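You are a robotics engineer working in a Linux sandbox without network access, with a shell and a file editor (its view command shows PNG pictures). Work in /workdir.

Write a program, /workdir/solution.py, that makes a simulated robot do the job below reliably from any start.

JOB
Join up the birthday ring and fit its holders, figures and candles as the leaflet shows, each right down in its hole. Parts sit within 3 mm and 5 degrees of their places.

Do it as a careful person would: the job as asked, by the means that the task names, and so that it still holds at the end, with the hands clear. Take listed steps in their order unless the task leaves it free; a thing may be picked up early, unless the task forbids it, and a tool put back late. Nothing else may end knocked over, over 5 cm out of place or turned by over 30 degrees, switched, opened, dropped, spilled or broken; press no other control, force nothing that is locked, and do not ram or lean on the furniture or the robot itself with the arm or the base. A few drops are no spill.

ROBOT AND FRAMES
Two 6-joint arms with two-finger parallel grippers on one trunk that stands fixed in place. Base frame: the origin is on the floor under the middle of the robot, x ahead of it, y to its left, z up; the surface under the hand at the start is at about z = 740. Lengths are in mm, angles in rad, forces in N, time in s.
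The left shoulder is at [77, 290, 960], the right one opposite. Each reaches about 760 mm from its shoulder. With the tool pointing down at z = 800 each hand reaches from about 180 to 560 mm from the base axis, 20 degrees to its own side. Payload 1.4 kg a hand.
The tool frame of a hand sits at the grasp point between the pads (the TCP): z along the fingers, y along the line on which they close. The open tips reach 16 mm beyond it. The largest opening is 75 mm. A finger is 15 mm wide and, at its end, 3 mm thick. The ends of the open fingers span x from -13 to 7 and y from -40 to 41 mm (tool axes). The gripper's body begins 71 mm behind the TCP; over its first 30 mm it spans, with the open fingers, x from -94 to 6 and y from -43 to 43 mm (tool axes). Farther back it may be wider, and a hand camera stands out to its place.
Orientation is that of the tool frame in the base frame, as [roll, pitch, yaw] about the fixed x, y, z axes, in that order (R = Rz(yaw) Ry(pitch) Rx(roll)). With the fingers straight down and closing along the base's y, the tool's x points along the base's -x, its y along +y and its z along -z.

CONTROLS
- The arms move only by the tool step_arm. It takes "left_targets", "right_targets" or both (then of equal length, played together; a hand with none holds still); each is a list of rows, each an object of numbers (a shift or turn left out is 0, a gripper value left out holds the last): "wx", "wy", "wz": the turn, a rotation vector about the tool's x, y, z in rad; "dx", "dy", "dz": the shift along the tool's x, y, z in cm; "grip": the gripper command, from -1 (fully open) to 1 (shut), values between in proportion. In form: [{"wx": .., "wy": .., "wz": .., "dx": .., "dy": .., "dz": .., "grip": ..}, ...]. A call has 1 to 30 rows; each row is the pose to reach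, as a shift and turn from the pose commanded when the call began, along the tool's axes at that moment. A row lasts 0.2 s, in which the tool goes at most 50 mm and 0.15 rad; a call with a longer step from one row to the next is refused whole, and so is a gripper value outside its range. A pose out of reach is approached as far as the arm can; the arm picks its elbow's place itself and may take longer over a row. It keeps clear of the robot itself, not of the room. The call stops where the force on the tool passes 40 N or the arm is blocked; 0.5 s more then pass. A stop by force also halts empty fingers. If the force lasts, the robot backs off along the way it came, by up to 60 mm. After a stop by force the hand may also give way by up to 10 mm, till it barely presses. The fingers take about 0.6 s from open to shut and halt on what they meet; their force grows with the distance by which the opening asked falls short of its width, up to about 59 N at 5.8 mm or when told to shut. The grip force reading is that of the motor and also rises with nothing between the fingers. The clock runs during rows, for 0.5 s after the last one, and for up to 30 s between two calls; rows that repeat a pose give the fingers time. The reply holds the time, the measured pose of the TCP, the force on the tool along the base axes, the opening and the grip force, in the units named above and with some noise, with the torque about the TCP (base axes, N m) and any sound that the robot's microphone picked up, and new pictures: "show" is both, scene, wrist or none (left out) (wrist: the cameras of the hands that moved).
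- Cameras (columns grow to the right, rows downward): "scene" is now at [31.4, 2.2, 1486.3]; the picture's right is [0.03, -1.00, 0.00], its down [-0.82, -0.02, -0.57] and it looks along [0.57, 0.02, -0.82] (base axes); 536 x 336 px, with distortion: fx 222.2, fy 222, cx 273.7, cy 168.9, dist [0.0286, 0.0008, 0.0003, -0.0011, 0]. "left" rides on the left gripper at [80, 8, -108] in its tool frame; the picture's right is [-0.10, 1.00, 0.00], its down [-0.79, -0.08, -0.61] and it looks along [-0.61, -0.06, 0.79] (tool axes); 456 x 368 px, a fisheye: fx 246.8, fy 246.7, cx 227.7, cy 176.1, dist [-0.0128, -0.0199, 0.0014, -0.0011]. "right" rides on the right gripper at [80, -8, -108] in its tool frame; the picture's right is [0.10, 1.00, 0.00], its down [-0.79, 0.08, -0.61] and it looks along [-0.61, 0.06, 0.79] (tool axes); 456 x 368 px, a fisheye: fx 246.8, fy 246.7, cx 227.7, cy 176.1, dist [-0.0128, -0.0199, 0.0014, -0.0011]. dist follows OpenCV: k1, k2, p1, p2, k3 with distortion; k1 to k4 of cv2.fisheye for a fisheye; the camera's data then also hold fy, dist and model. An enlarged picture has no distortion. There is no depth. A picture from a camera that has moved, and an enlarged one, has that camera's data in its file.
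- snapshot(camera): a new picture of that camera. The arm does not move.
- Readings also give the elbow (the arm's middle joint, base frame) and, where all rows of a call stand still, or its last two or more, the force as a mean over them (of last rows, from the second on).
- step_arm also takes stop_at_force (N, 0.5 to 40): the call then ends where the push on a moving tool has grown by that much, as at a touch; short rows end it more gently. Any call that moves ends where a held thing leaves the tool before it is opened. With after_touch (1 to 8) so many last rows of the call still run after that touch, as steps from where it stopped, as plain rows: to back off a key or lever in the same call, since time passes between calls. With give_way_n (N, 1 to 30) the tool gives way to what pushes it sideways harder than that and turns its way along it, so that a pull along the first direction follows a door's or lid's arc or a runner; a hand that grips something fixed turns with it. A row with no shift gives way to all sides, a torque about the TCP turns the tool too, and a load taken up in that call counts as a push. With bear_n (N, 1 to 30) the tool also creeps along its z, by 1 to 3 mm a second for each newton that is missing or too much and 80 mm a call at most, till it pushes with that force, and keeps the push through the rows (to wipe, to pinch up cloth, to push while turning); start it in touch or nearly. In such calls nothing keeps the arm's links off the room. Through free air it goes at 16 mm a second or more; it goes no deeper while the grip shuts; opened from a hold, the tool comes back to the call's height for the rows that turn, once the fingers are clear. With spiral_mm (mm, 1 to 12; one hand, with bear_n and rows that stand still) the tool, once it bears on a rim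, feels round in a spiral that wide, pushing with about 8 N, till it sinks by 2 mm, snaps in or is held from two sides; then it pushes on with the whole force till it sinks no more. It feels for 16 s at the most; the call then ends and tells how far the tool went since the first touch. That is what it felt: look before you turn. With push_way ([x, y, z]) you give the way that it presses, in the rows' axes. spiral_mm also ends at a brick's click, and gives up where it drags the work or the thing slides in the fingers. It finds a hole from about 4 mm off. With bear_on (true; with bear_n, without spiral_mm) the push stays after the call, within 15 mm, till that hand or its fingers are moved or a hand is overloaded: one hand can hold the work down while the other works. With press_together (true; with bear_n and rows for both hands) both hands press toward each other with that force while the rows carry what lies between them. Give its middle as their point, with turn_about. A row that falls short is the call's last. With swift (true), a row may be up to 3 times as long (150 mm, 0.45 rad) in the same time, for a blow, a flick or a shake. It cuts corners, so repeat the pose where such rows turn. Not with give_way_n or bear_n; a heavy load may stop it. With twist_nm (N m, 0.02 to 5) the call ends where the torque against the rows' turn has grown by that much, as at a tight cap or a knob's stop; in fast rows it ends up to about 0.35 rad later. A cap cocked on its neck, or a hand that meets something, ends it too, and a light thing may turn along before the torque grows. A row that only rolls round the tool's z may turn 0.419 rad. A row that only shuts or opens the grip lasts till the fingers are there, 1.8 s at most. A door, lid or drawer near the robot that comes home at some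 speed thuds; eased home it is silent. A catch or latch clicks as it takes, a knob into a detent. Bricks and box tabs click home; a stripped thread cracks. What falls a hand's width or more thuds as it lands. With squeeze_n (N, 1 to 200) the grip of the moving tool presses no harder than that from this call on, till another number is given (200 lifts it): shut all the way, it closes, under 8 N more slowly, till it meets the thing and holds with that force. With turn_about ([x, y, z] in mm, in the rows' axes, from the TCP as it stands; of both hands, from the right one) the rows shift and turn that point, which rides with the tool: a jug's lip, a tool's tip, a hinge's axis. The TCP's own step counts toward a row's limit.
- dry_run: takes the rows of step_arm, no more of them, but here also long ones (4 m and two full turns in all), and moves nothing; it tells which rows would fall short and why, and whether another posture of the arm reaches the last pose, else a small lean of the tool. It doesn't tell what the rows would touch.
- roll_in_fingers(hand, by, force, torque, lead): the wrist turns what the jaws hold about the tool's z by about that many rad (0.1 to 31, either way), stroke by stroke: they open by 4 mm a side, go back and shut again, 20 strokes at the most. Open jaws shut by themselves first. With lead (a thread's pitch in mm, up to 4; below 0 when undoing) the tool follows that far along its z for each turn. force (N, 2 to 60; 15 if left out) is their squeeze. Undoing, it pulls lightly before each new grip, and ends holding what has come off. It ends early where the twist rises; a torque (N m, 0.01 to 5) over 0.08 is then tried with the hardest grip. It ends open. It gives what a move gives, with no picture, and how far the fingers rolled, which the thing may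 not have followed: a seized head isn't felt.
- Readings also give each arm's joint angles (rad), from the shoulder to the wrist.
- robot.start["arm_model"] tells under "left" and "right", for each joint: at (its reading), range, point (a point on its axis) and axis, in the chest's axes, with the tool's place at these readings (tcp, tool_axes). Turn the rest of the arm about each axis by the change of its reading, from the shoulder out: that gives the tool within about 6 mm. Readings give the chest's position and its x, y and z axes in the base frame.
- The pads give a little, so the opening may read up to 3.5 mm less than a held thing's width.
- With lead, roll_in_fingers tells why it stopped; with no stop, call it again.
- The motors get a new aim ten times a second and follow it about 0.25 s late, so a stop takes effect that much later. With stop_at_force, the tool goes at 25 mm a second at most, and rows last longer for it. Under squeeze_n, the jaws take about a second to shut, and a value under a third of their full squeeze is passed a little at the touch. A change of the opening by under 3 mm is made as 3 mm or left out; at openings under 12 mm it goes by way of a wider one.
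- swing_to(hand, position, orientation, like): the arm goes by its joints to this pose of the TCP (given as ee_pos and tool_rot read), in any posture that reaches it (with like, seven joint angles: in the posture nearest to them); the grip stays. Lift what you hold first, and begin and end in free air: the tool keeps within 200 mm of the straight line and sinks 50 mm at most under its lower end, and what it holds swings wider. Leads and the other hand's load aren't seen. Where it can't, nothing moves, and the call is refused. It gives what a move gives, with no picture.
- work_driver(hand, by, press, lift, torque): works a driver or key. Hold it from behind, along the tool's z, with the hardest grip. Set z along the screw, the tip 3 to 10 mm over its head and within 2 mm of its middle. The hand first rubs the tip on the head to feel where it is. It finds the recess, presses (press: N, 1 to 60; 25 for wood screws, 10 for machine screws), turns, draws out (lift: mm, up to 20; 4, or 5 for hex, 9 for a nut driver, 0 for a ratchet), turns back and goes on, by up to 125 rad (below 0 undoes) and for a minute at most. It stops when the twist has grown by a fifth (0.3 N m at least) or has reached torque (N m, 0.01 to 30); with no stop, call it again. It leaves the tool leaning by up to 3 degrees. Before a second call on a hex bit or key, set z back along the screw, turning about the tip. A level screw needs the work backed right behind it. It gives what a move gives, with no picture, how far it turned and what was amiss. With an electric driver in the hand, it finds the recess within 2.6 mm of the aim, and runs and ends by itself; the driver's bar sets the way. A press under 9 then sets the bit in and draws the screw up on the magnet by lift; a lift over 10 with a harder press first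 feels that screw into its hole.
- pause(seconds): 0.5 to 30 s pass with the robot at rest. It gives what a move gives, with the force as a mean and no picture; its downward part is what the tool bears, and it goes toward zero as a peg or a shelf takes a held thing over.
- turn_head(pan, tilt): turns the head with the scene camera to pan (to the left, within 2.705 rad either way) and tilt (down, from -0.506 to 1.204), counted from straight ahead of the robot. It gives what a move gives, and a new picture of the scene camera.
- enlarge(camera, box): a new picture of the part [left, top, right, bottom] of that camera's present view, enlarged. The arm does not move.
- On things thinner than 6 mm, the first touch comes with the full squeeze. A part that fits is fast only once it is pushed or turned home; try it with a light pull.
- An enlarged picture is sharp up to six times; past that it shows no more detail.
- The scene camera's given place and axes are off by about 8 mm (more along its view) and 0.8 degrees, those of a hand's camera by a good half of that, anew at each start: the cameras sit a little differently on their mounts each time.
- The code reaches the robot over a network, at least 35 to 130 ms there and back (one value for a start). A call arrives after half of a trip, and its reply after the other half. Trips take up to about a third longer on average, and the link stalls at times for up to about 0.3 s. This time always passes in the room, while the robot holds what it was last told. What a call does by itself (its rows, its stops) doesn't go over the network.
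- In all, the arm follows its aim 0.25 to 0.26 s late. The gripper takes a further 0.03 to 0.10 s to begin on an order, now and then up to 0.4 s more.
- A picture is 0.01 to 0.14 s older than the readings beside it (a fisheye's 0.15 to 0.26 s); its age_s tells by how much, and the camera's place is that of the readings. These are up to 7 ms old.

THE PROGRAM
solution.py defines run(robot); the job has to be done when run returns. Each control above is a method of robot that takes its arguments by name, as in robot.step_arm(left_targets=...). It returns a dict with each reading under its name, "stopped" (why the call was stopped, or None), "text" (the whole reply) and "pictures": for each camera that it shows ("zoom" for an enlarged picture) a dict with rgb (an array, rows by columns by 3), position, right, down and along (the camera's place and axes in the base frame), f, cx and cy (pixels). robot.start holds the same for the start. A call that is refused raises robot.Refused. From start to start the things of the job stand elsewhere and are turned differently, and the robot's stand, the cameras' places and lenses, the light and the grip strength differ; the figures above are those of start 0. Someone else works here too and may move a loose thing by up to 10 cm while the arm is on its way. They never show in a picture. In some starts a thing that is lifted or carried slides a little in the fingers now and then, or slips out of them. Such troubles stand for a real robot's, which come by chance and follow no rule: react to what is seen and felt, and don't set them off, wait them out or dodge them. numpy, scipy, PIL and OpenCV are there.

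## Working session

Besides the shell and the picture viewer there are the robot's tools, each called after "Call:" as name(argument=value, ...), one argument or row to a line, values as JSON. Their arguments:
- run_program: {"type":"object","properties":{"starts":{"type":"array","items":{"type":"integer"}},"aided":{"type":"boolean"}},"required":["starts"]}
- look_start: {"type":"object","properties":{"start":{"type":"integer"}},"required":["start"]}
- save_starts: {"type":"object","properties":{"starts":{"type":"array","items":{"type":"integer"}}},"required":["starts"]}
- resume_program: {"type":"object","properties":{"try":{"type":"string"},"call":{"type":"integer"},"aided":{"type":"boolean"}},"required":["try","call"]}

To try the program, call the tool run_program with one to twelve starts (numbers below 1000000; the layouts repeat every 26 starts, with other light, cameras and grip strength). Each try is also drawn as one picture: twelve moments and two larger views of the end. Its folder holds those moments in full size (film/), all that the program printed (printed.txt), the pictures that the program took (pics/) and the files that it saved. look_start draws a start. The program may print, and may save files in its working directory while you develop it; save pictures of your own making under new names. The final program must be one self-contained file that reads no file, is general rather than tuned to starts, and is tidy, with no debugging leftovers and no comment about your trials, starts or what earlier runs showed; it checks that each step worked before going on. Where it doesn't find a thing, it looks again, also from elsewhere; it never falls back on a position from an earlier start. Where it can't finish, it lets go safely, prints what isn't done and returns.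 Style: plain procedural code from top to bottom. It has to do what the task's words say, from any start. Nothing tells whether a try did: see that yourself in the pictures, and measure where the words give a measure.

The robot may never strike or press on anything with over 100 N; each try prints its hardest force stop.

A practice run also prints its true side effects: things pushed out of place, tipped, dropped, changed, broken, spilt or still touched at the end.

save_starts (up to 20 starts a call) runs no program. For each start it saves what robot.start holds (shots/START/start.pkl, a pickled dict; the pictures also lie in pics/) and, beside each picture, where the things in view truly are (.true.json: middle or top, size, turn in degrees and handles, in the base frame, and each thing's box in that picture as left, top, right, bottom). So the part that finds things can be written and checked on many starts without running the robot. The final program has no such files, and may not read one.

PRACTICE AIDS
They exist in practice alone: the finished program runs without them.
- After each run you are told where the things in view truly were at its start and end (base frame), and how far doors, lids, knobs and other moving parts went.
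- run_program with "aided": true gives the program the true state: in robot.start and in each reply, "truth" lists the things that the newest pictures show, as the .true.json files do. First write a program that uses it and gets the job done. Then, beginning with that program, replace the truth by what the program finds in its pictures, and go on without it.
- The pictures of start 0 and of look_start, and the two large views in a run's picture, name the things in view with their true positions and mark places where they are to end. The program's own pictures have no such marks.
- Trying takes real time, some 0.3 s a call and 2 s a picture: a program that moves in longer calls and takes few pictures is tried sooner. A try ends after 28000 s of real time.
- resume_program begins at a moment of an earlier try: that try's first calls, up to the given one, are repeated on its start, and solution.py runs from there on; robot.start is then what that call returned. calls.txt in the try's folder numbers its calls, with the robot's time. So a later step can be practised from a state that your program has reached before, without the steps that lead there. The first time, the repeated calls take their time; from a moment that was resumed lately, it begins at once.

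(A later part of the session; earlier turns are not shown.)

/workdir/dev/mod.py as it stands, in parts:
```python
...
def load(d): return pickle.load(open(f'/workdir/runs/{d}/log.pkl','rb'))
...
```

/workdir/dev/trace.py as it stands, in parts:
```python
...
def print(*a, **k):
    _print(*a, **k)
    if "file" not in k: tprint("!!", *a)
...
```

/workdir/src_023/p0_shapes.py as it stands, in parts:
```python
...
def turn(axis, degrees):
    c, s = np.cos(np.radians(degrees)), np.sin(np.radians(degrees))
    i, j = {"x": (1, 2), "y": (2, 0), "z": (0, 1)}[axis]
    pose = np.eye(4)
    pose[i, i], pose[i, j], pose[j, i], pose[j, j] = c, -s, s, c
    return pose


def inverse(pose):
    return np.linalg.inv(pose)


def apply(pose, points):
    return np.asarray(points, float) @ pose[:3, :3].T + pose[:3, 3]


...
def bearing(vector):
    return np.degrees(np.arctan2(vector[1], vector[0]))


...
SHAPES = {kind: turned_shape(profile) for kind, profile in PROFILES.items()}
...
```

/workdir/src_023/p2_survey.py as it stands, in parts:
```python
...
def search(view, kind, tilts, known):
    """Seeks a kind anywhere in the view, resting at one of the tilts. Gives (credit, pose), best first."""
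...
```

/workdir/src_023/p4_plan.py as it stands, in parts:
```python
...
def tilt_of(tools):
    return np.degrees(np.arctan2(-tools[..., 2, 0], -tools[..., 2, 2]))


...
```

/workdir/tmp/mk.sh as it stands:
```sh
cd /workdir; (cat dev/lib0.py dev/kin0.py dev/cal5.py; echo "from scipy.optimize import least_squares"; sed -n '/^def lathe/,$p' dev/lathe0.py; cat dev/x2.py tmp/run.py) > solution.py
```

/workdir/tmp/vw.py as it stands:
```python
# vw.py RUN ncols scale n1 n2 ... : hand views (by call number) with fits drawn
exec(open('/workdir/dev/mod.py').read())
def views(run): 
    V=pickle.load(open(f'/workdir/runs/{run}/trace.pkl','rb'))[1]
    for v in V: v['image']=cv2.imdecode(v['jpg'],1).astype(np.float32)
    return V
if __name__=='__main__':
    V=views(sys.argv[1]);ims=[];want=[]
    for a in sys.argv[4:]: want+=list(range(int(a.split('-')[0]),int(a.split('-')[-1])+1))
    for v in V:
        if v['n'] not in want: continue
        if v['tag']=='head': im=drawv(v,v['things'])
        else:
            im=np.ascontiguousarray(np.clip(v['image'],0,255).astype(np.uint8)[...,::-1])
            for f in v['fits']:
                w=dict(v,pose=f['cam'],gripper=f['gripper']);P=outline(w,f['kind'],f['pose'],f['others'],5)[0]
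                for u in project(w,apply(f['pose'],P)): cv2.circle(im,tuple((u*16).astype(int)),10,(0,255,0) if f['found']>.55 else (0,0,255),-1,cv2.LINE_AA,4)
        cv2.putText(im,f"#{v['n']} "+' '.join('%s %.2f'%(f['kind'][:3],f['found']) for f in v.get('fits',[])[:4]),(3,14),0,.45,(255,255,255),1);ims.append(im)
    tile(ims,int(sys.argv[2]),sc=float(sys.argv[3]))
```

```bash
cd /workdir; python3 tmp/vw.py 024_start54 3 0.85 74 77 80 86 87 90; sed -n '135,219p' runs/024_start54/trace.txt | grep -E "offset|see blue" | cut -c1-140 | sed 's/ sd .*//' | tail -36
```

```text
 330.2   offset beside 1.05 above 24.32 [-0.3 -1.  23.8 -0.6 -0.7 24.3] tilt 0.2 chord 2.18
 333.9    #172 see blue f=689 found 0.92 d [-0.1  0.1 -0.  -0.2  0.2  0.2]
 333.9   offset beside 0.30 above 23.59 [-0.2 -0.2 23.6 -0.2 -0.2 23.5] tilt 0.0 chord 1.85
 338.4    #175 see blue f=686 found 0.88 d [ 0.   0.   0.1  0.1 -0.1 -0.1]
 338.4   offset beside 3.70 above 21.93 [ 3.7  0.3 21.9  3.4  0.9 15.3] tilt 2.5 chord -2.22
 342.3    #178 see blue f=689 found 0.90 d [-0.  -0.  -0.1 -0.3 -0.3 -0.2]
 342.3   offset beside 0.54 above 24.33 [ 0.1  0.5 24.3  0.3  0.3 24.1] tilt 0.1 chord 1.62
 345.9    #181 see blue f=685 found 0.91 d [ 0.   0.1 -0.2 -0.2  0.  -0.1]
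 345.9   offset beside 0.41 above 23.59 [-0.4  0.  23.6 -0.2 -0.3 23.6] tilt 0.2 chord 1.88
 350.4    #184 see blue f=703 found 0.90 d [ 0.  -0.   0.3  0.3  0.6 -0. ]
 350.4   offset beside 3.51 above 21.98 [ 3.5 -0.4 22.   2.8  0.7 16. ] tilt 2.3 chord -1.58
 354.2    #187 see blue f=685 found 0.85 d [ 0.1  0.1  0.1 -1.  -0.3  0.5]
 354.2   offset beside 1.34 above 23.48 [ 0.8  1.  23.4  0.6  1.2 23.5] tilt 0.0 chord 1.62
 357.8    #190 see blue f=691 found 0.88 d [ 0.  -0.1 -0.2  0.4 -0.8 -0.2]
 357.8   offset beside 1.41 above 24.11 [-0.1  1.4 24.   0.3  0.8 24.1] tilt 0.1 chord 1.88
 361.5    #193 see blue f=685 found 0.89 d [-0.1 -0.  -0.1  0.2  0.3 -0. ]
 361.5   offset beside 1.11 above 23.65 [-1.1  0.2 23.3 -0.8 -0.3 23.7] tilt 0.2 chord 2.39
 365.1    #196 see blue f=685 found 0.88 d [ 0.1 -0.   0.2  0.   0.5 -0.1]
 365.1   offset beside 0.47 above 24.02 [-0.  -0.5 23.7 -0.4  0.1 24. ] tilt 0.1 chord 2.26
 369.7    #199 see blue f=700 found 0.86 d [-0.   0.1  0.2 -0.7  0.4  0.1]
 369.7   offset beside 4.08 above 21.44 [ 4.1 -0.3 21.4  3.7  0.4 15.8] tilt 2.1 chord -2.63
 373.5    #202 see blue f=675 found 0.92 d [-0.1  0.1 -0.5  0.5 -0.6 -0.2]
 373.5   offset beside 0.54 above 24.05 [-0.4  0.3 24.  -0.3  0.1 23.6] tilt 0.2 chord 2.92
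 377.1    #205 see blue f=682 found 0.88 d [ 0.2 -0.1  0.3 -0.8 -0.   0.4]
 377.1   offset beside 1.40 above 24.02 [ 1.4 -0.  23.7  1.   0.5 24. ] tilt 0.2 chord 2.02
 380.7    #208 see blue f=678 found 0.88 d [-0.1 -0.  -0.2  0.4 -0.2 -0.4]
 380.7   offset beside 1.04 above 24.47 [-1.   0.4 24.5 -0.5 -0.2 24.4] tilt 0.2 chord 3.25
 384.3    #211 see blue f=682 found 0.88 d [-0.   0.   0.1  0.   0.5  0.4]
 384.3   offset beside 0.63 above 23.99 [ 0.4 -0.3 24.   0.5 -0.4 23.9] tilt 0.1 chord 2.11
 388.7    #214 see blue f=684 found 0.88 d [ 0.1 -0.1  0.2  0.2 -0.8  0.2]
 388.7   offset beside 1.51 above 14.31 [ 0.3  0.7 14.3 -0.3  1.5 13.2] tilt 0.6 chord 2.32
 393.3    #217 see blue f=711 found 0.89 d [-0.  -0.1 -0.1  0.9 -1.5 -0. ]
 393.3   offset beside 1.72 above 1.22 [0.7 1.6 1.1 0.6 1.6 1.2] tilt 0.1 chord 0.96
 396.9    #220 see blue f=711 found 0.89 d [-0.1 -0.  -0.3  0.6 -0.   0.1]
 396.9   offset beside 1.31 above 1.23 [0.2 1.3 1.2 1.  0.3 1.1] tilt 0.1 chord 0.13
 403.2    #225 see blue f=672 found 0.89 d [-0.1  0.2 -0.2 -0.2  0.4 -0.9]
```

View /workdir/tmp/a.png

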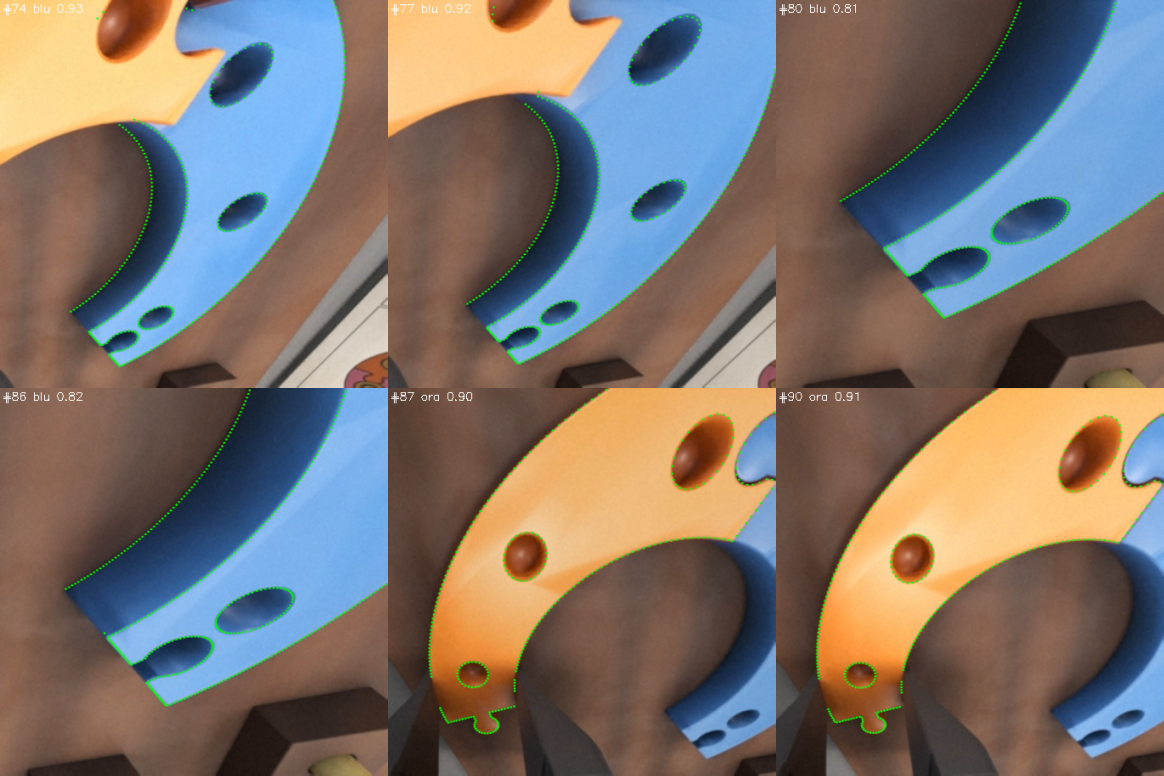

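```bash
cd /workdir; cat > tmp/q9.py <<'E'
exec(open('/workdir/dev/mod.py').read())
import json
j=json.load(open('/workdir/runs/024_start54/pics/001_left.json'));print({k:j[k] for k in j if k in('f','cx','cy','dist')})
im=cv2.imread('/workdir/runs/024_start54/pics/001_left.png');y,x=np.nonzero(im.max(2)>6);print('image circle',np.hypot(x-j['cx'],y-j['cy']).max())
# per insertion of a piece: fisheye offsets of host knob/socket and share of host within limits, and blocks
for run in sorted(glob.glob('/workdir/runs/02[04]_start*/trace.pkl')):
    V=pickle.load(open(run,'rb'))[1];o=[];last=None
    for v in V:
        if v['tag']=='head': continue
        for f in v['fits']:
            held=[t for t in v['things'] if t['kind']=='orange' and 'in hand' in t and not any('in hand' in p for p in v['things'] if p['kind']=='pink')]
            if f['kind']=='blue' and held and 765<held[0]['pose'][2,3]<775:
                def off(P):
                    l=apply(inverse(f['cam']),P);r=np.hypot(l[:,0],l[:,1]);return 247*l[:,:2]*(np.arctan2(r,l[:,2])/r)[:,None]
                s=off(apply(f['pose'],SHAPES['blue']['skin']));k=off(apply(f['pose'],[apply(turn('z',60),(90,10,20))]))[0]
                inn=(abs(s[:,0])<222)&(s[:,1]>-170)&(s[:,1]<185)
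                last='f%d knob(%d,%d) <205:%.2f pic:%.2f'%(v['f'],*k,(np.linalg.norm(s,axis=1)<205).mean(),inn.mean())
    print(run[-21:-10],last,end=' | ')
E
python3 tmp/q9.py
```

```text
{'f': 246.8, 'cx': 227.7, 'cy': 176.1, 'dist': [-0.0128, -0.0199, 0.0014, -0.0011]}
image circle 295.8555390727035
020_start26 f385 knob(-35,31) <205:0.93 pic:1.00 | 020_start27 f367 knob(-26,45) <205:0.89 pic:0.99 | 020_start29 f355 knob(-26,59) <205:0.93 pic:1.00 | 020_start30 f379 knob(-49,68) <205:0.81 pic:0.96 | 020_start32 f409 knob(-52,35) <205:0.76 pic:0.91 | 020_start33 f380 knob(-36,51) <205:0.93 pic:1.00 | 020_start34 f388 knob(-30,22) <205:0.92 pic:1.00 | 020_start37 f405 knob(-1,19) <205:1.00 pic:1.00 | 020_start40 f378 knob(-30,36) <205:0.93 pic:1.00 | 020_start41 f411 knob(3,3) <205:1.00 pic:1.00 | 020_start42 f353 knob(-36,67) <205:0.93 pic:1.00 | 024_start48 f363 knob(-24,43) <205:0.99 pic:1.00 | 024_start49 f509 knob(-94,31) <205:0.60 pic:0.74 | 024_start50 f377 knob(-20,-13) <205:1.00 pic:1.00 | 024_start54 f682 knob(209,-162) <205:0.34 pic:0.62 | 024_start57 f381 knob(-29,30) <205:0.98 pic:1.00 | 024_start61 f366 knob(-14,35) <205:1.00 pic:1.00 | 024_start68 f376 knob(-31,38) <205:0.98 pic:1.00 | 024_start89 f453 knob(-5,-2) <205:1.00 pic:1.00 | 
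```

```bash
cd /workdir; cat > tmp/q10.py <<'E'
exec(open('/workdir/dev/mod.py').read())
import re
rows=[]
for run in sorted(glob.glob('/workdir/runs/02[014]_start*/trace.pkl')):
    V=pickle.load(open(run,'rb'))[1];L=open(run[:-3]+'txt').read().split('\n');cur=None
    for l in L:
        m=re.search(r'PLACE #(\d+) (orange|pink)',l)
        if m: cur=dict(n=int(m.group(1)),kind=m.group(2),b=0,a=[],t0=float(l[:7]))
        m=re.search(r'offset beside ([\d.]+) above ([-\d.]+)',l)
        if m and cur: cur['a'].append(float(m.group(2)))
        m=re.search(r'ease \[\s*([-\d.]+)\s+([-\d.]+)\s+([-\d.]+)\s*\] err \[\s*([-\d.]+)\s+([-\d.]+)\s+([-\d.]+)',l)
        if m and cur and float(m.group(3))<-7 and float(m.group(6))>2.5 and cur['a'] and cur['a'][-1]>21: cur['b']+=1
        if cur and ('placed;' in l or '!!' in l):
            if len(cur['a'])>2:
                v=[v for v in V if v['n']>cur['n'] and v['tag']!='head' and any(f['kind']==cur['kind'] for f in v['fits'])][1];f=[f for f in v['fits'] if f['kind']==cur['kind']][-1]
                def off(a):
                    l=apply(inverse(f['cam'])@f['pose'],apply(turn('z',a),(90,10,20)));r=np.hypot(l[0],l[1]);return 247*l[:2]*np.arctan2(r,l[2])/r
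                G=inverse(f['pose'])@f['gripper'][0];p=apply(G,(0,0,10));ang=bearing(p)
                rows.append((cur['kind'][0],int(np.sign((turn('z',-ang)@G)[1,0])),int(round(ang/5)*5),int(tilt_of(G)),'s(%d,%d) k(%d,%d)'%(*off(-60),*off(60)),'b%d n%d%s'%(cur['b'],len(cur['a']),'!' if '!!' in l else ''),run[-12:-10]))
            cur=None
for r in sorted(rows): print(*r,end=' | ')
E
python3 tmp/q10.py
```

```text
o -1 45 0 s(190,-162) k(5,35) b0 n9! 54 | o -1 45 2 s(194,-161) k(5,34) b0 n9! 54 | o -1 45 19 s(226,-145) k(6,20) b2 n20 54 | o 1 -45 -9 s(3,13) k(-207,-106) b1 n10 41 | o 1 -45 0 s(-5,22) k(-234,-88) b0 n6 89 | o 1 -45 25 s(-2,11) k(-266,-53) b3 n16 39 | o 1 -30 4 s(0,34) k(-209,-113) b0 n5 37 | o 1 -30 4 s(1,41) k(-201,-100) b1 n8 63 | o 1 -15 4 s(-13,63) k(-193,-132) b0 n6 47 | o 1 -15 4 s(-14,58) k(-188,-126) b3 n15 61 | o 1 -15 4 s(-23,51) k(-188,-126) b0 n5 62 | o 1 -15 40 s(-19,12) k(-233,-48) b0 n7 50 | o 1 0 4 s(-34,61) k(-140,-133) b0 n6 68 | o 1 0 4 s(-35,68) k(-150,-134) b0 n7 45 | o 1 0 4 s(-36,67) k(-148,-136) b2 n15 42 | o 1 0 4 s(-38,71) k(-145,-124) b0 n4 43 | o 1 0 5 s(-26,68) k(-135,-137) b0 n4 48 | o 1 0 5 s(-26,73) k(-139,-134) b0 n7 29 | o 1 0 5 s(-37,63) k(-140,-126) b0 n6 33 | o 1 0 10 s(-24,64) k(-140,-127) b0 n6 38 | o 1 0 14 s(-29,55) k(-144,-113) b0 n6 57 | o 1 0 15 s(-27,53) k(-154,-142) b3 n12 27 | o 1 0 20 s(-30,49) k(-156,-102) b0 n5 40 | o 1 0 20 s(-35,45) k(-166,-118) b1 n13 44 | o 1 0 24 s(-30,36) k(-159,-112) b1 n9 34 | o 1 0 24 s(-34,44) k(-163,-82) b2 n10 26 | o 1 15 4 s(-50,81) k(-88,-111) b0 n5 30 | o 1 15 19 s(-45,50) k(-88,-116) b0 n5 58 | o 1 15 20 s(-52,49) k(-102,-105) b0 n6 32 | o 1 45 20 s(-98,53) k(-17,-48) b1 n10 49 | p -1 -15 5 s(47,-107) k(100,70) b1 n11 48 | p -1 0 4 s(61,-137) k(65,65) b0 n10 33 | p -1 0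 4 s(64,-136) k(65,70) b0 n6 43 | p -1 0 4 s(66,-144) k(67,69) b0 n10 54 | p -1 0 4 s(70,-147) k(69,66) b1 n10 45 | p -1 0 4 s(71,-150) k(73,63) b0 n4 32 | p -1 0 4 s(73,-147) k(74,68) b0 n5 41 | p -1 0 4 s(74,-134) k(73,69) b0 n9 40 | p -1 0 4 s(77,-148) k(76,64) b2 n16 34 | p -1 0 4 s(81,-151) k(77,72) b0 n13 47 | p -1 0 4 s(84,-142) k(82,69) b0 n6 38 | p -1 0 4 s(92,-162) k(85,67) b2 n17 27 | p -1 0 4 s(94,-158) k(83,61) b0 n8 58 | p -1 0 5 s(71,-147) k(74,68) b0 n4 61 | p -1 0 5 s(80,-137) k(77,71) b0 n7 30 | p -1 0 9 s(67,-141) k(67,53) b3 n14 68 | p -1 0 10 s(72,-144) k(69,59) b0 n5 42 | p -1 15 2 s(107,-149) k(44,66) b0 n7 26 | p -1 15 2 s(111,-159) k(43,74) b0 n6 89 | p -1 15 4 s(105,-166) k(39,58) b0 n5 62 | p -1 15 4 s(119,-165) k(45,67) b1 n10 39 | p -1 15 4 s(120,-163) k(49,57) b0 n6 37 | p -1 15 4 s(120,-168) k(47,57) b2 n11 49 | p -1 15 4 s(122,-143) k(49,65) b0 n5 63 | p -1 15 5 s(135,-165) k(57,65) b0 n4 29 | p -1 30 3 s(160,-176) k(27,49) b2 n11 44 | p -1 45 0 s(192,-152) k(15,37) b0 n7 57 | p -1 45 0 s(192,-159) k(10,37) b0 n5 50 | p -1 45 0 s(205,-164) k(14,41) b9 n29! 47 | 
```

```bash
cd /workdir && ls && cat mk.sh && wc -l src/*.py && grep -n "awkwardness" src/*.py
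```

```text
dev
mk.sh
pics
runs
shots
solution.py
src
src_017
src_020
src_021
src_022
src_023
start0
tmp
#!/bin/bash
# mk.sh dev [extra.py] | mk.sh final
cd /workdir
if [ "$1" = final ]; then cat src/p*.py > solution.py; else cat src/p*.py dev/trace.py $2 > solution.py; fi
python3 -c "import ast;ast.parse(open('solution.py').read())" && wc -l solution.py
   272 src/p0_shapes.py
   258 src/p1_vision.py
   426 src/p2_survey.py
    99 src/p3_arms.py
   359 src/p4_plan.py
   375 src/p5_robot.py
   430 src/p6_job.py
  2219 total
src/p4_plan.py:89:def awkwardness(kind, grip):
src/p4_plan.py:143:            extra = hold["cost"] + 0.5 * (hand != state["busy hand"]) + (0 if rest else awkwardness(kind, hold["grip"]))
src/p6_job.py:332:    if kind == due and thing.get("tries", 0) < 1 and awkwardness(kind, hold["grip"]) < 20:
```

```bash
cd /workdir && cat src/p4*.py
```

```text
# ---------------------------------------------------------------- planning
# A hold is a dict: "grip" (the tool's pose in the part's frame), "width" (what the fingers close on),
# "opening" (before and after) and "cost". Lower costs are better; what can't be done costs inf.

# For each turned part: height of the grip, how far the fingertips go past it, width there, cost.
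GRIP_PLACES = {"holder": [(22.5, 5.2, 18.4, 0), (5, 4, 15.2, 6)],
               "toadstool": [(40.5, 9, 39, 0), (40.5, 4, 39, 5), (6, 4, 15.2, 8)],
               "fir": [(38.5, 6.5, 30, 0), (54.5, 6.5, 22, 1.5), (6, 4, 15.2, 8)],
               "pear": [(27, 8, 37, 0), (27, 4, 37, 5), (6, 4, 15.2, 8)],
               "candle": [(58, 14, 12, 0), (40, 12, 12, 1.5), (45, 3.5, 12, 3), (65, 3.5, 12, 4), (28, 3.5, 12, 5)]}
# How much wider the fingers open, and at what cost. Over a holder they stay inside its flange's rim.
GRIP_ROOMS = {**dict.fromkeys(COUNTS, [(24, 0), (14, 1.5), (7, 6)]), "holder": [(9, 0), (5, 6)]}
CAMERA_PLACE = (80, 0, -108)
# How far a part is pushed when it can't be gripped where it lies.
STROKE = 40.0


def make_holds(kind):
    if kind in PIECES:
        places = [(turn("z", angle) @ shift(RING_RADIUS, 0, 12) @ turn("z", way), 7, 47, (angle / 30) ** 2)
                  for angle in range(-45, 46, 15) for way in (-90, 90)]
        tilts = range(-30, 46, 5)
    else:
        places = [(shift(0, 0, height), *rest) for height, *rest in GRIP_PLACES[kind]]
        tilts = [*range(-65, 66, 5), *range(-180, -70, 15), *range(75, 180, 15)]
    holds = []
    for place, depth, width, cost in places:
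        for tilt in tilts:
            slant = np.radians(np.clip(np.degrees(np.arcsin(np.sin(np.radians(tilt)))), -45, 45))
            pad = 3.5 * np.sin(slant), 0, 15.7 - (depth - 5 * abs(np.sin(slant))) / np.cos(slant)
            grip = place @ pointing(0, tilt) @ inverse(shift(*pad))
            if distance(kind, inverse(grip), finger_skin(width)).min() <= -1:
                continue
            for room, tight in GRIP_ROOMS[kind]:
                if distance(kind, inverse(grip), np.vstack([finger_skin(width + room), BODY_SKIN])).min() > 1.5:
                    holds.append({"grip": grip, "width": width, "opening": min(width + room, 75), "cost": cost + tight})
    return holds


HOLDS = {kind: make_holds(kind) for kind in (*PIECES, *PROFILES)}


def spun(pose, side):
    """A turned part's pose, spun about its axis so that its y is nearest to side."""
    x = unit(np.cross(side, pose[:3, 2]))
    return frame(np.c_[x, np.cross(pose[:3, 2], x), pose[:3, 2]], pose[:3, 3])


def stances(kind, pose):
    """The poses that mean the same for this part and let the fingers close level, or on a candle nearly so."""
    if kind in PIECES:
        return pose[None]
    if 15 < lean(pose) < 165:
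        rolls = (0, 180, -22, 22, 158, 202) if kind == "candle" else (0, 180)
        return np.array([spun(pose, np.cross((0, 0, 1), pose[:3, 2])) @ turn("z", roll) for roll in rolls])
    return np.array([spun(pose, turn("z", heading)[:3, 1]) for heading in range(0, 360, 12)])


def tilt_of(tools):
    return np.degrees(np.arctan2(-tools[..., 2, 0], -tools[..., 2, 2]))


def clear_of_trunk(tools):
    """Whether the robot lets its gripper come so near to its trunk; the poses are as it reads them."""
    camera, back = tools @ (87, 0, -118, 1), tools @ (-94, 0, -85, 1)
    return (camera[..., 0] > np.where(camera[..., 2] < 890, 197, 150)) & (back[..., 0] > 227)


def strain(hand, tools):
    """The cost of tool poses for the joints and the camera's angle of view, and for being like one that failed."""
    fit = state[hand]["fit"]
    cost, sag = 0, bending(hand, (0, 35, 100, 25, 0, 0), fit)
    for height, weight in ((45, 0.3), (0, 1.0)):
        angles = joint_angles(hand, shift(*-fit[10:]) @ raised(tools, height)) - sag
        room = np.minimum(angles - JOINT_LIMITS[0], JOINT_LIMITS[1] - angles).min(-1)
        room = np.minimum(room, (angles[..., 2] - 29) / 2)
        cost = cost + weight * np.where(room > 2.5, (np.maximum(18 - room, 0) / 9) ** 2, np.inf)
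    tilt = tilt_of(tools)
    cost = cost + ((tilt - 8) / 28) ** 2 + (angles[..., 4] / 50) ** 2 + (angles[..., 5] / 110) ** 2
    for failed in state["failed tools"]:
        cost = cost + 3 * (np.abs((tools - failed) / (0.25, 0.25, 0.25, 50)).max((-1, -2)) < 1)
    near = joint_angles(hand, shift(330, 60 * SIDES[hand], 790) @ pointing(0, 0))
    as_read = joint_frames(hand, near)[-1] @ inverse(fitted_tool(hand, near, fit)) @ tools
    return np.where((np.abs(tilt) < 70) & clear_of_trunk(as_read), cost, np.inf)


def awkwardness(kind, grip):
    """The cost of fitting a short part with the hand tipped far, where it sees and presses badly."""
    tilt = tilt_of(grip)
    return (max(abs(tilt - 3) - 30, 0) / 3) ** 2 if kind in PROFILES and kind != "candle" else 0


def clearance(tool, opening, things):
    """The gripper's distance from all else; its body counts as 5 mm larger than it is."""
    fingers = finger_skin(opening)
    points = apply(tool, np.vstack([fingers, BODY_SKIN]))
    extra = np.clip(-np.r_[fingers[:, 2], BODY_SKIN[:, 2]] / 12, 0, 5)
    gap = (room_gap(points) - extra).min()
    return gap if gap < 0 else min(gap, (thing_gap(points, things) - extra).min())


def crowding(kind, pose, tool, opening, others):
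    """The cost of what stands near the gripper, or between its camera and the part."""
    gap = clearance(tool, opening, others)
    if gap > 1.5:
        gap = min(gap, clearance(raised(tool, 20), opening, others))
    if gap <= 1.5:
        return np.inf
    spots = apply(pose, SHAPES[kind]["skin"][::len(SHAPES[kind]["skin"]) // 12])
    seen = unhidden(spots + (0, 0, 12), apply(raised(tool, 15), CAMERA_PLACE), others).mean()
    return (max(8 - gap, 0) / 3.5) ** 2 + 8 * (1 - seen) ** 2 + 20 * (seen < 0.3)


def best_tool(hand, kind, poses, hold, others, limit=np.inf):
    """The cheapest way to have the part in that hold at one of the poses. Gives cost, tool pose, part pose."""
    tools = poses @ hold["grip"]
    costs = strain(hand, tools)
    best = limit, None, None
    for i in np.argsort(costs):
        if costs[i] >= best[0] - 0.2:
            break
        cost = costs[i] + crowding(kind, poses[i], tools[i], hold["opening"], others)
        if cost < best[0]:
            best = cost, tools[i], poses[i]
    return best if best[1] is not None else (np.inf, None, None)


def others_than(*things):
    return [other for other in state["things"] if not any(other is thing for thing in things)]


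def plan_move(thing, goals, others, rest=False, limit=np.inf):
    """The cheapest hand and hold that take a thing to one of the goals (seats, or else resting places), or None."""
    kind, holds = thing["kind"], HOLDS[thing["kind"]]
    grips = np.array([hold["grip"] for hold in holds])
    starts, ends = stances(kind, thing["pose"]), np.vstack([stances(kind, goal) for goal in goals])
    options = []
    for hand in SIDES:
        pick, put = (strain(hand, poses[:, None] @ grips).min(0) for poses in (starts, ends))
        for i, hold in enumerate(holds):
            extra = hold["cost"] + 0.5 * (hand != state["busy hand"]) + (0 if rest else awkwardness(kind, hold["grip"]))
            options.append((pick[i] + put[i] + extra, put[i], extra, hand, hold))
    plan = None
    for hope, least_put, extra, hand, hold in sorted(options, key=lambda option: option[0]):
        if hope >= limit - 0.3:
            break
        pick, tool, _ = best_tool(hand, kind, starts, hold, others, limit - extra - least_put)
        if tool is not None:
            put, _, goal = best_tool(hand, kind, ends, hold, others, limit - extra - pick)
            if goal is not None:
                limit = pick + put + extra
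                plan = {"cost": limit, "thing": thing, "hand": hand, "hold": hold, "tool": tool, "goal": goal,
                        "rest": rest}
    return plan


def ring_room(pose):
    """Points that cover the ring whose blue piece has that pose."""
    return apply(pose, np.vstack([np.c_[arc((0, 0), radius, 0, 355, 72), np.full(72, 8)] for radius in (66, 90, 113)]))


def ring_fits(pose, things, margin):
    points = ring_room(pose)
    return on_board(points)[1].max() < 8 - margin and thing_gap(points, things).min() > 3 + margin


def blue_goals(blue):
    """Poses for the blue piece that leave room for the ring, nearest to the board's free middle first."""
    others = others_than(blue)
    small = [thing for thing in others if thing["kind"] not in PIECES]
    racks = [thing for thing in small if thing["kind"] in RACKS]
    grid = [(x, y, 0) for x in range(-30, 31, 15) for y in range(-100, 201, 15)]
    grid.sort(key=lambda point: np.hypot(point[0] + 15, point[1]))
    candidates = [state["board"] @ shift(*point) @ turn("z", angle) for point in grid for angle in (0, -30, 30)]
    for things in (small, racks):
        poses = [pose for pose in candidates if ring_fits(pose, things, 20) and not in_the_way("blue", pose, others)]
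        if poses:
            return poses[:9]
    return []


def in_the_way(kind, goal, things):
    """Those of the things that are loose and lie where a part is to go."""
    return [thing for thing in things if thing["kind"] not in RACKS and thing is not state["held"]
            and distance(kind, goal, skin_of(thing)).min() < 6 and not is_done(thing)]


def lying_poses(kind, point, tilt):
    """The poses in which a part rests on the board, at a point and a tilt."""
    yaws = [0] if kind in PROFILES and tilt % 180 == 0 else range(0, 360, 30)
    return [resting_pose(kind, (*point[:2], BOARD_Z), tilt, yaw) for yaw in yaws]


def resting_places(thing, tilt):
    """Free places on the board outside the ring; for each a list of poses in which the thing can lie there."""
    kind, others = thing["kind"], others_than(thing)
    points = board_grid(30, 20, 8)
    ring = np.vstack([ring_room(blue["pose"]) for blue in of_kind("blue", others)] + [np.zeros((1, 3))])
    ring_gap = np.linalg.norm(points[:, None] - ring, axis=2).min(1)
    free = np.min([thing_gap(points, others), ring_gap, 10 - on_board(points)[1]], axis=0)
    wish = (380, 440) if kind in PIECES else (340, 20)
    costs = np.linalg.norm(points[:, :2] - wish, axis=1) / 100 + np.maximum(45 - free, 0) / 6
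    places, taken = [], []
    for point in points[np.argsort(costs)]:
        if len(places) < 6 and all(np.linalg.norm(point - other) > 45 for other in taken):
            poses = [pose for pose in lying_poses(kind, point, tilt)
                     if on_board(middle(kind, pose))[1] < -SHAPES[kind]["reach"] / 2
                     and thing_gap(apply(pose, SHAPES[kind]["skin"]), others).min() > 15
                     and distance(kind, pose, ring).min() > 15]
            if poses:
                taken.append(point)
                places.append(poses)
    return places


def onward_cost(kind, pose, goals, others):
    """The cost of going on from a resting place: straight to a goal, or else by lying more upright first."""
    part = {"kind": kind, "pose": pose}
    plan = plan_move(part, goals, others) if goals else {"cost": 0}
    if plan:
        return plan["cost"]
    steeper = [rest for tilt in RESTING_TILTS.get(kind, []) if tilt < lean(pose) - 20
               for rest in lying_poses(kind, middle(kind, pose), tilt)]
    plan = steeper and plan_move(part, steeper, others, rest=True)
    return 30 + plan["cost"] if plan else np.inf


def plan_detour(thing, goals):
    """A move to a resting place from which the thing gets on, or where at least it lies more upright or freer."""
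    kind, others = thing["kind"], others_than(thing)
    room = thing_gap(skin_of(thing), others).min()
    for tilt in RESTING_TILTS.get(kind, [0]):
        plans = []
        for poses in resting_places(thing, tilt):
            for pose in poses:
                first = plan_move(thing, [pose], others, rest=True)
                onward = onward_cost(kind, pose, goals, others) if first else np.inf
                freer = room < 25 < thing_gap(apply(pose, SHAPES[kind]["skin"]), others).min()
                if first and (onward < np.inf or tilt < lean(thing["pose"]) - 20 or freer):
                    plans.append(dict(first, cost=first["cost"] + min(onward, 80) + 3))
            if any(plan["cost"] < 15 for plan in plans):
                break
        if plans:
            return min(plans, key=lambda plan: plan["cost"])
    return None


def strokes(thing):
    """Level strokes of a fingertip that take a part into the open: (cost, where the tip starts, stroke)."""
    others, skin, centre = others_than(thing), skin_of(thing), middle(thing["kind"], thing["pose"])
    found = []
    for way in (turn("z", angle)[:3, 0] for angle in range(0, 360, 15)):
        gaps = [min(thing_gap(skin + length * way, others).min(), room_gap(skin + length * way + (0, 0, 5)).min() * 50)
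                for length in np.linspace(0, STROKE, 5)]
        if min(gaps) < min(gaps[0], 0) - 2:
            continue
        cost = -min(gaps[-1], 25) / 2 + np.linalg.norm(centre + STROKE * way - state["board"][:3, 3]) / 25
        for share in (0.2, 0.45, 0.7):
            height = skin[:, 2].min() + max(share * np.ptp(skin[:, 2]), 3)
            tips = np.r_[centre[:2], height] - np.outer(np.arange(0, 60, 2), way)
            inside = np.flatnonzero(thing_gap(tips, [thing]) < 1)
            for tip in tips[inside[-1] + 2:][:5:2] if len(inside) else []:
                if thing_gap(tip[None], others)[0] > 4:
                    found.append((cost + 4 * share, tip, tips[inside[-1]] - tip + STROKE * way))
    return sorted(found, key=lambda option: option[0])


def plan_rake(thing):
    """The best stroke with shut fingers for a part that can't be gripped where it lies, or None."""
    others = others_than(thing)
    attitudes = np.array([pointing(heading, tilt) @ shift(0, 0, -15.7)
                          for heading in range(0, 360, 15) for tilt in (-15, 0, 15, 30, 45)])
    plan, limit = None, np.inf
    for cost, tip, stroke in strokes(thing):
        tools = shift(*tip) @ attitudes
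        for hand in SIDES:
            costs = cost + (strain(hand, tools) + strain(hand, shift(*stroke) @ tools)) / 3
            for i in (i for i in np.argsort(costs) if costs[i] < limit - 0.5):
                if clearance(tools[i], 0, state["things"]) > 1 and all(
                        clearance(shift(*share * stroke) @ tools[i], 0, others) > 1 for share in (1, 0.66, 0.33)):
                    limit = costs[i]
                    plan = {"cost": limit, "thing": thing, "hand": hand, "tool": tools[i], "stroke": stroke}
    return plan


def chord_error(orange, blue):
    """How much too long the gap is that the pink piece has to span."""
    knob, socket = (apply(turn("z", end), (RING_RADIUS, 10.45, 0)) for end in (60, -60))
    return np.linalg.norm(apply(orange, knob) - apply(blue, socket)) - np.linalg.norm(knob - socket)


def is_done(thing):
    """Whether a part is where the leaflet wants it."""
    kind, pose = thing["kind"], thing["pose"]
    if thing is state["held"] or kind in RACKS or thing.get("amiss"):
        return False
    if kind == "blue":
        racks = [rack for rack in state["things"] if rack["kind"] in RACKS]
        return lies_flat(kind, pose) and (any(map(is_seated, of_kind("orange"))) or ring_fits(pose, racks, 0))
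    if kind not in PIECES:
        return is_seated(thing)
    if not is_seated(thing) or not is_done(of_kind("blue")[0]):
        return False
    blue = of_kind("blue")[0]["pose"]
    joint = joint_errors(pose, seats(kind)[0], (-60,) if kind == "orange" else (60,))
    closed = kind == "pink" or abs(chord_error(pose, blue)) < 1.8 or any(is_done(pink) for pink in of_kind("pink"))
    return np.linalg.norm(joint) < 5 and closed


def open_seats(kind):
    """The empty seats for a kind, those that are hardest to reach first."""
    filled = [thing["pose"] for thing in of_kind(kind) if is_done(thing)]
    empty = [seat for seat in seats(kind) if not any(sits_at(kind, pose, seat) for pose in filled)]
    return sorted(empty, key=lambda seat: -np.linalg.norm(seat[:2, 3] - (60, -150)))


def goal_groups(thing):
    """Where a part may go for good: a list of poses for each place."""
    if thing["kind"] == "blue":
        return list(filter(None, [blue_goals(thing)]))
    return [[seat] for seat in open_seats(thing["kind"])]


def missing_steps():
    """The kinds that are not all in place, in the leaflet's order."""
    return [kind for kind in (*PIECES, "holder", *FIGURE_OF.values(), "candle")
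            if sum(is_done(thing) for thing in of_kind(kind)) < COUNTS[kind]]


def plan_fitting(things, goals):
    """The best move that brings one of the things to one of the goals, or on its way there; or None."""
    plan = None
    for thing in things:
        plan = plan_move(thing, goals, others_than(thing), limit=plan["cost"] if plan else np.inf) or plan
    if plan is None or plan["cost"] > (12 if plan["thing"]["kind"] in FIGURE_OF.values() else 20):
        detours = [plan_detour(thing, goals) for thing in things]
        plan = min(filter(None, [plan, *detours]), key=lambda plan: plan["cost"], default=None)
    return plan


def plan_step(kind):
    """The next move that brings a part of this kind to its place, or None. What lies by the ring goes first."""
    loose = [thing for thing in of_kind(kind) if not is_done(thing)]
    if not loose:
        return None
    centre = of_kind("blue")[0]["pose"][:3, 3]
    fallen = [thing for thing in loose if np.linalg.norm(middle(kind, thing["pose"]) - centre) < 140]
    for choice in ([fallen, loose] if 0 < len(fallen) < len(loose) else [loose]):
        for goals in goal_groups(loose[0]):
            obstacles = in_the_way(kind, goals[0], state["things"])
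            strangers = [other for other in obstacles if other["kind"] != kind]
            if strangers:
                return plan_detour(strangers[0], []) or plan_rake(strangers[0])
            plan = plan_fitting(obstacles or choice, goals)
            if plan:
                return plan
    return next(filter(None, map(plan_rake, loose)), None) if kind in PROFILES else None
```

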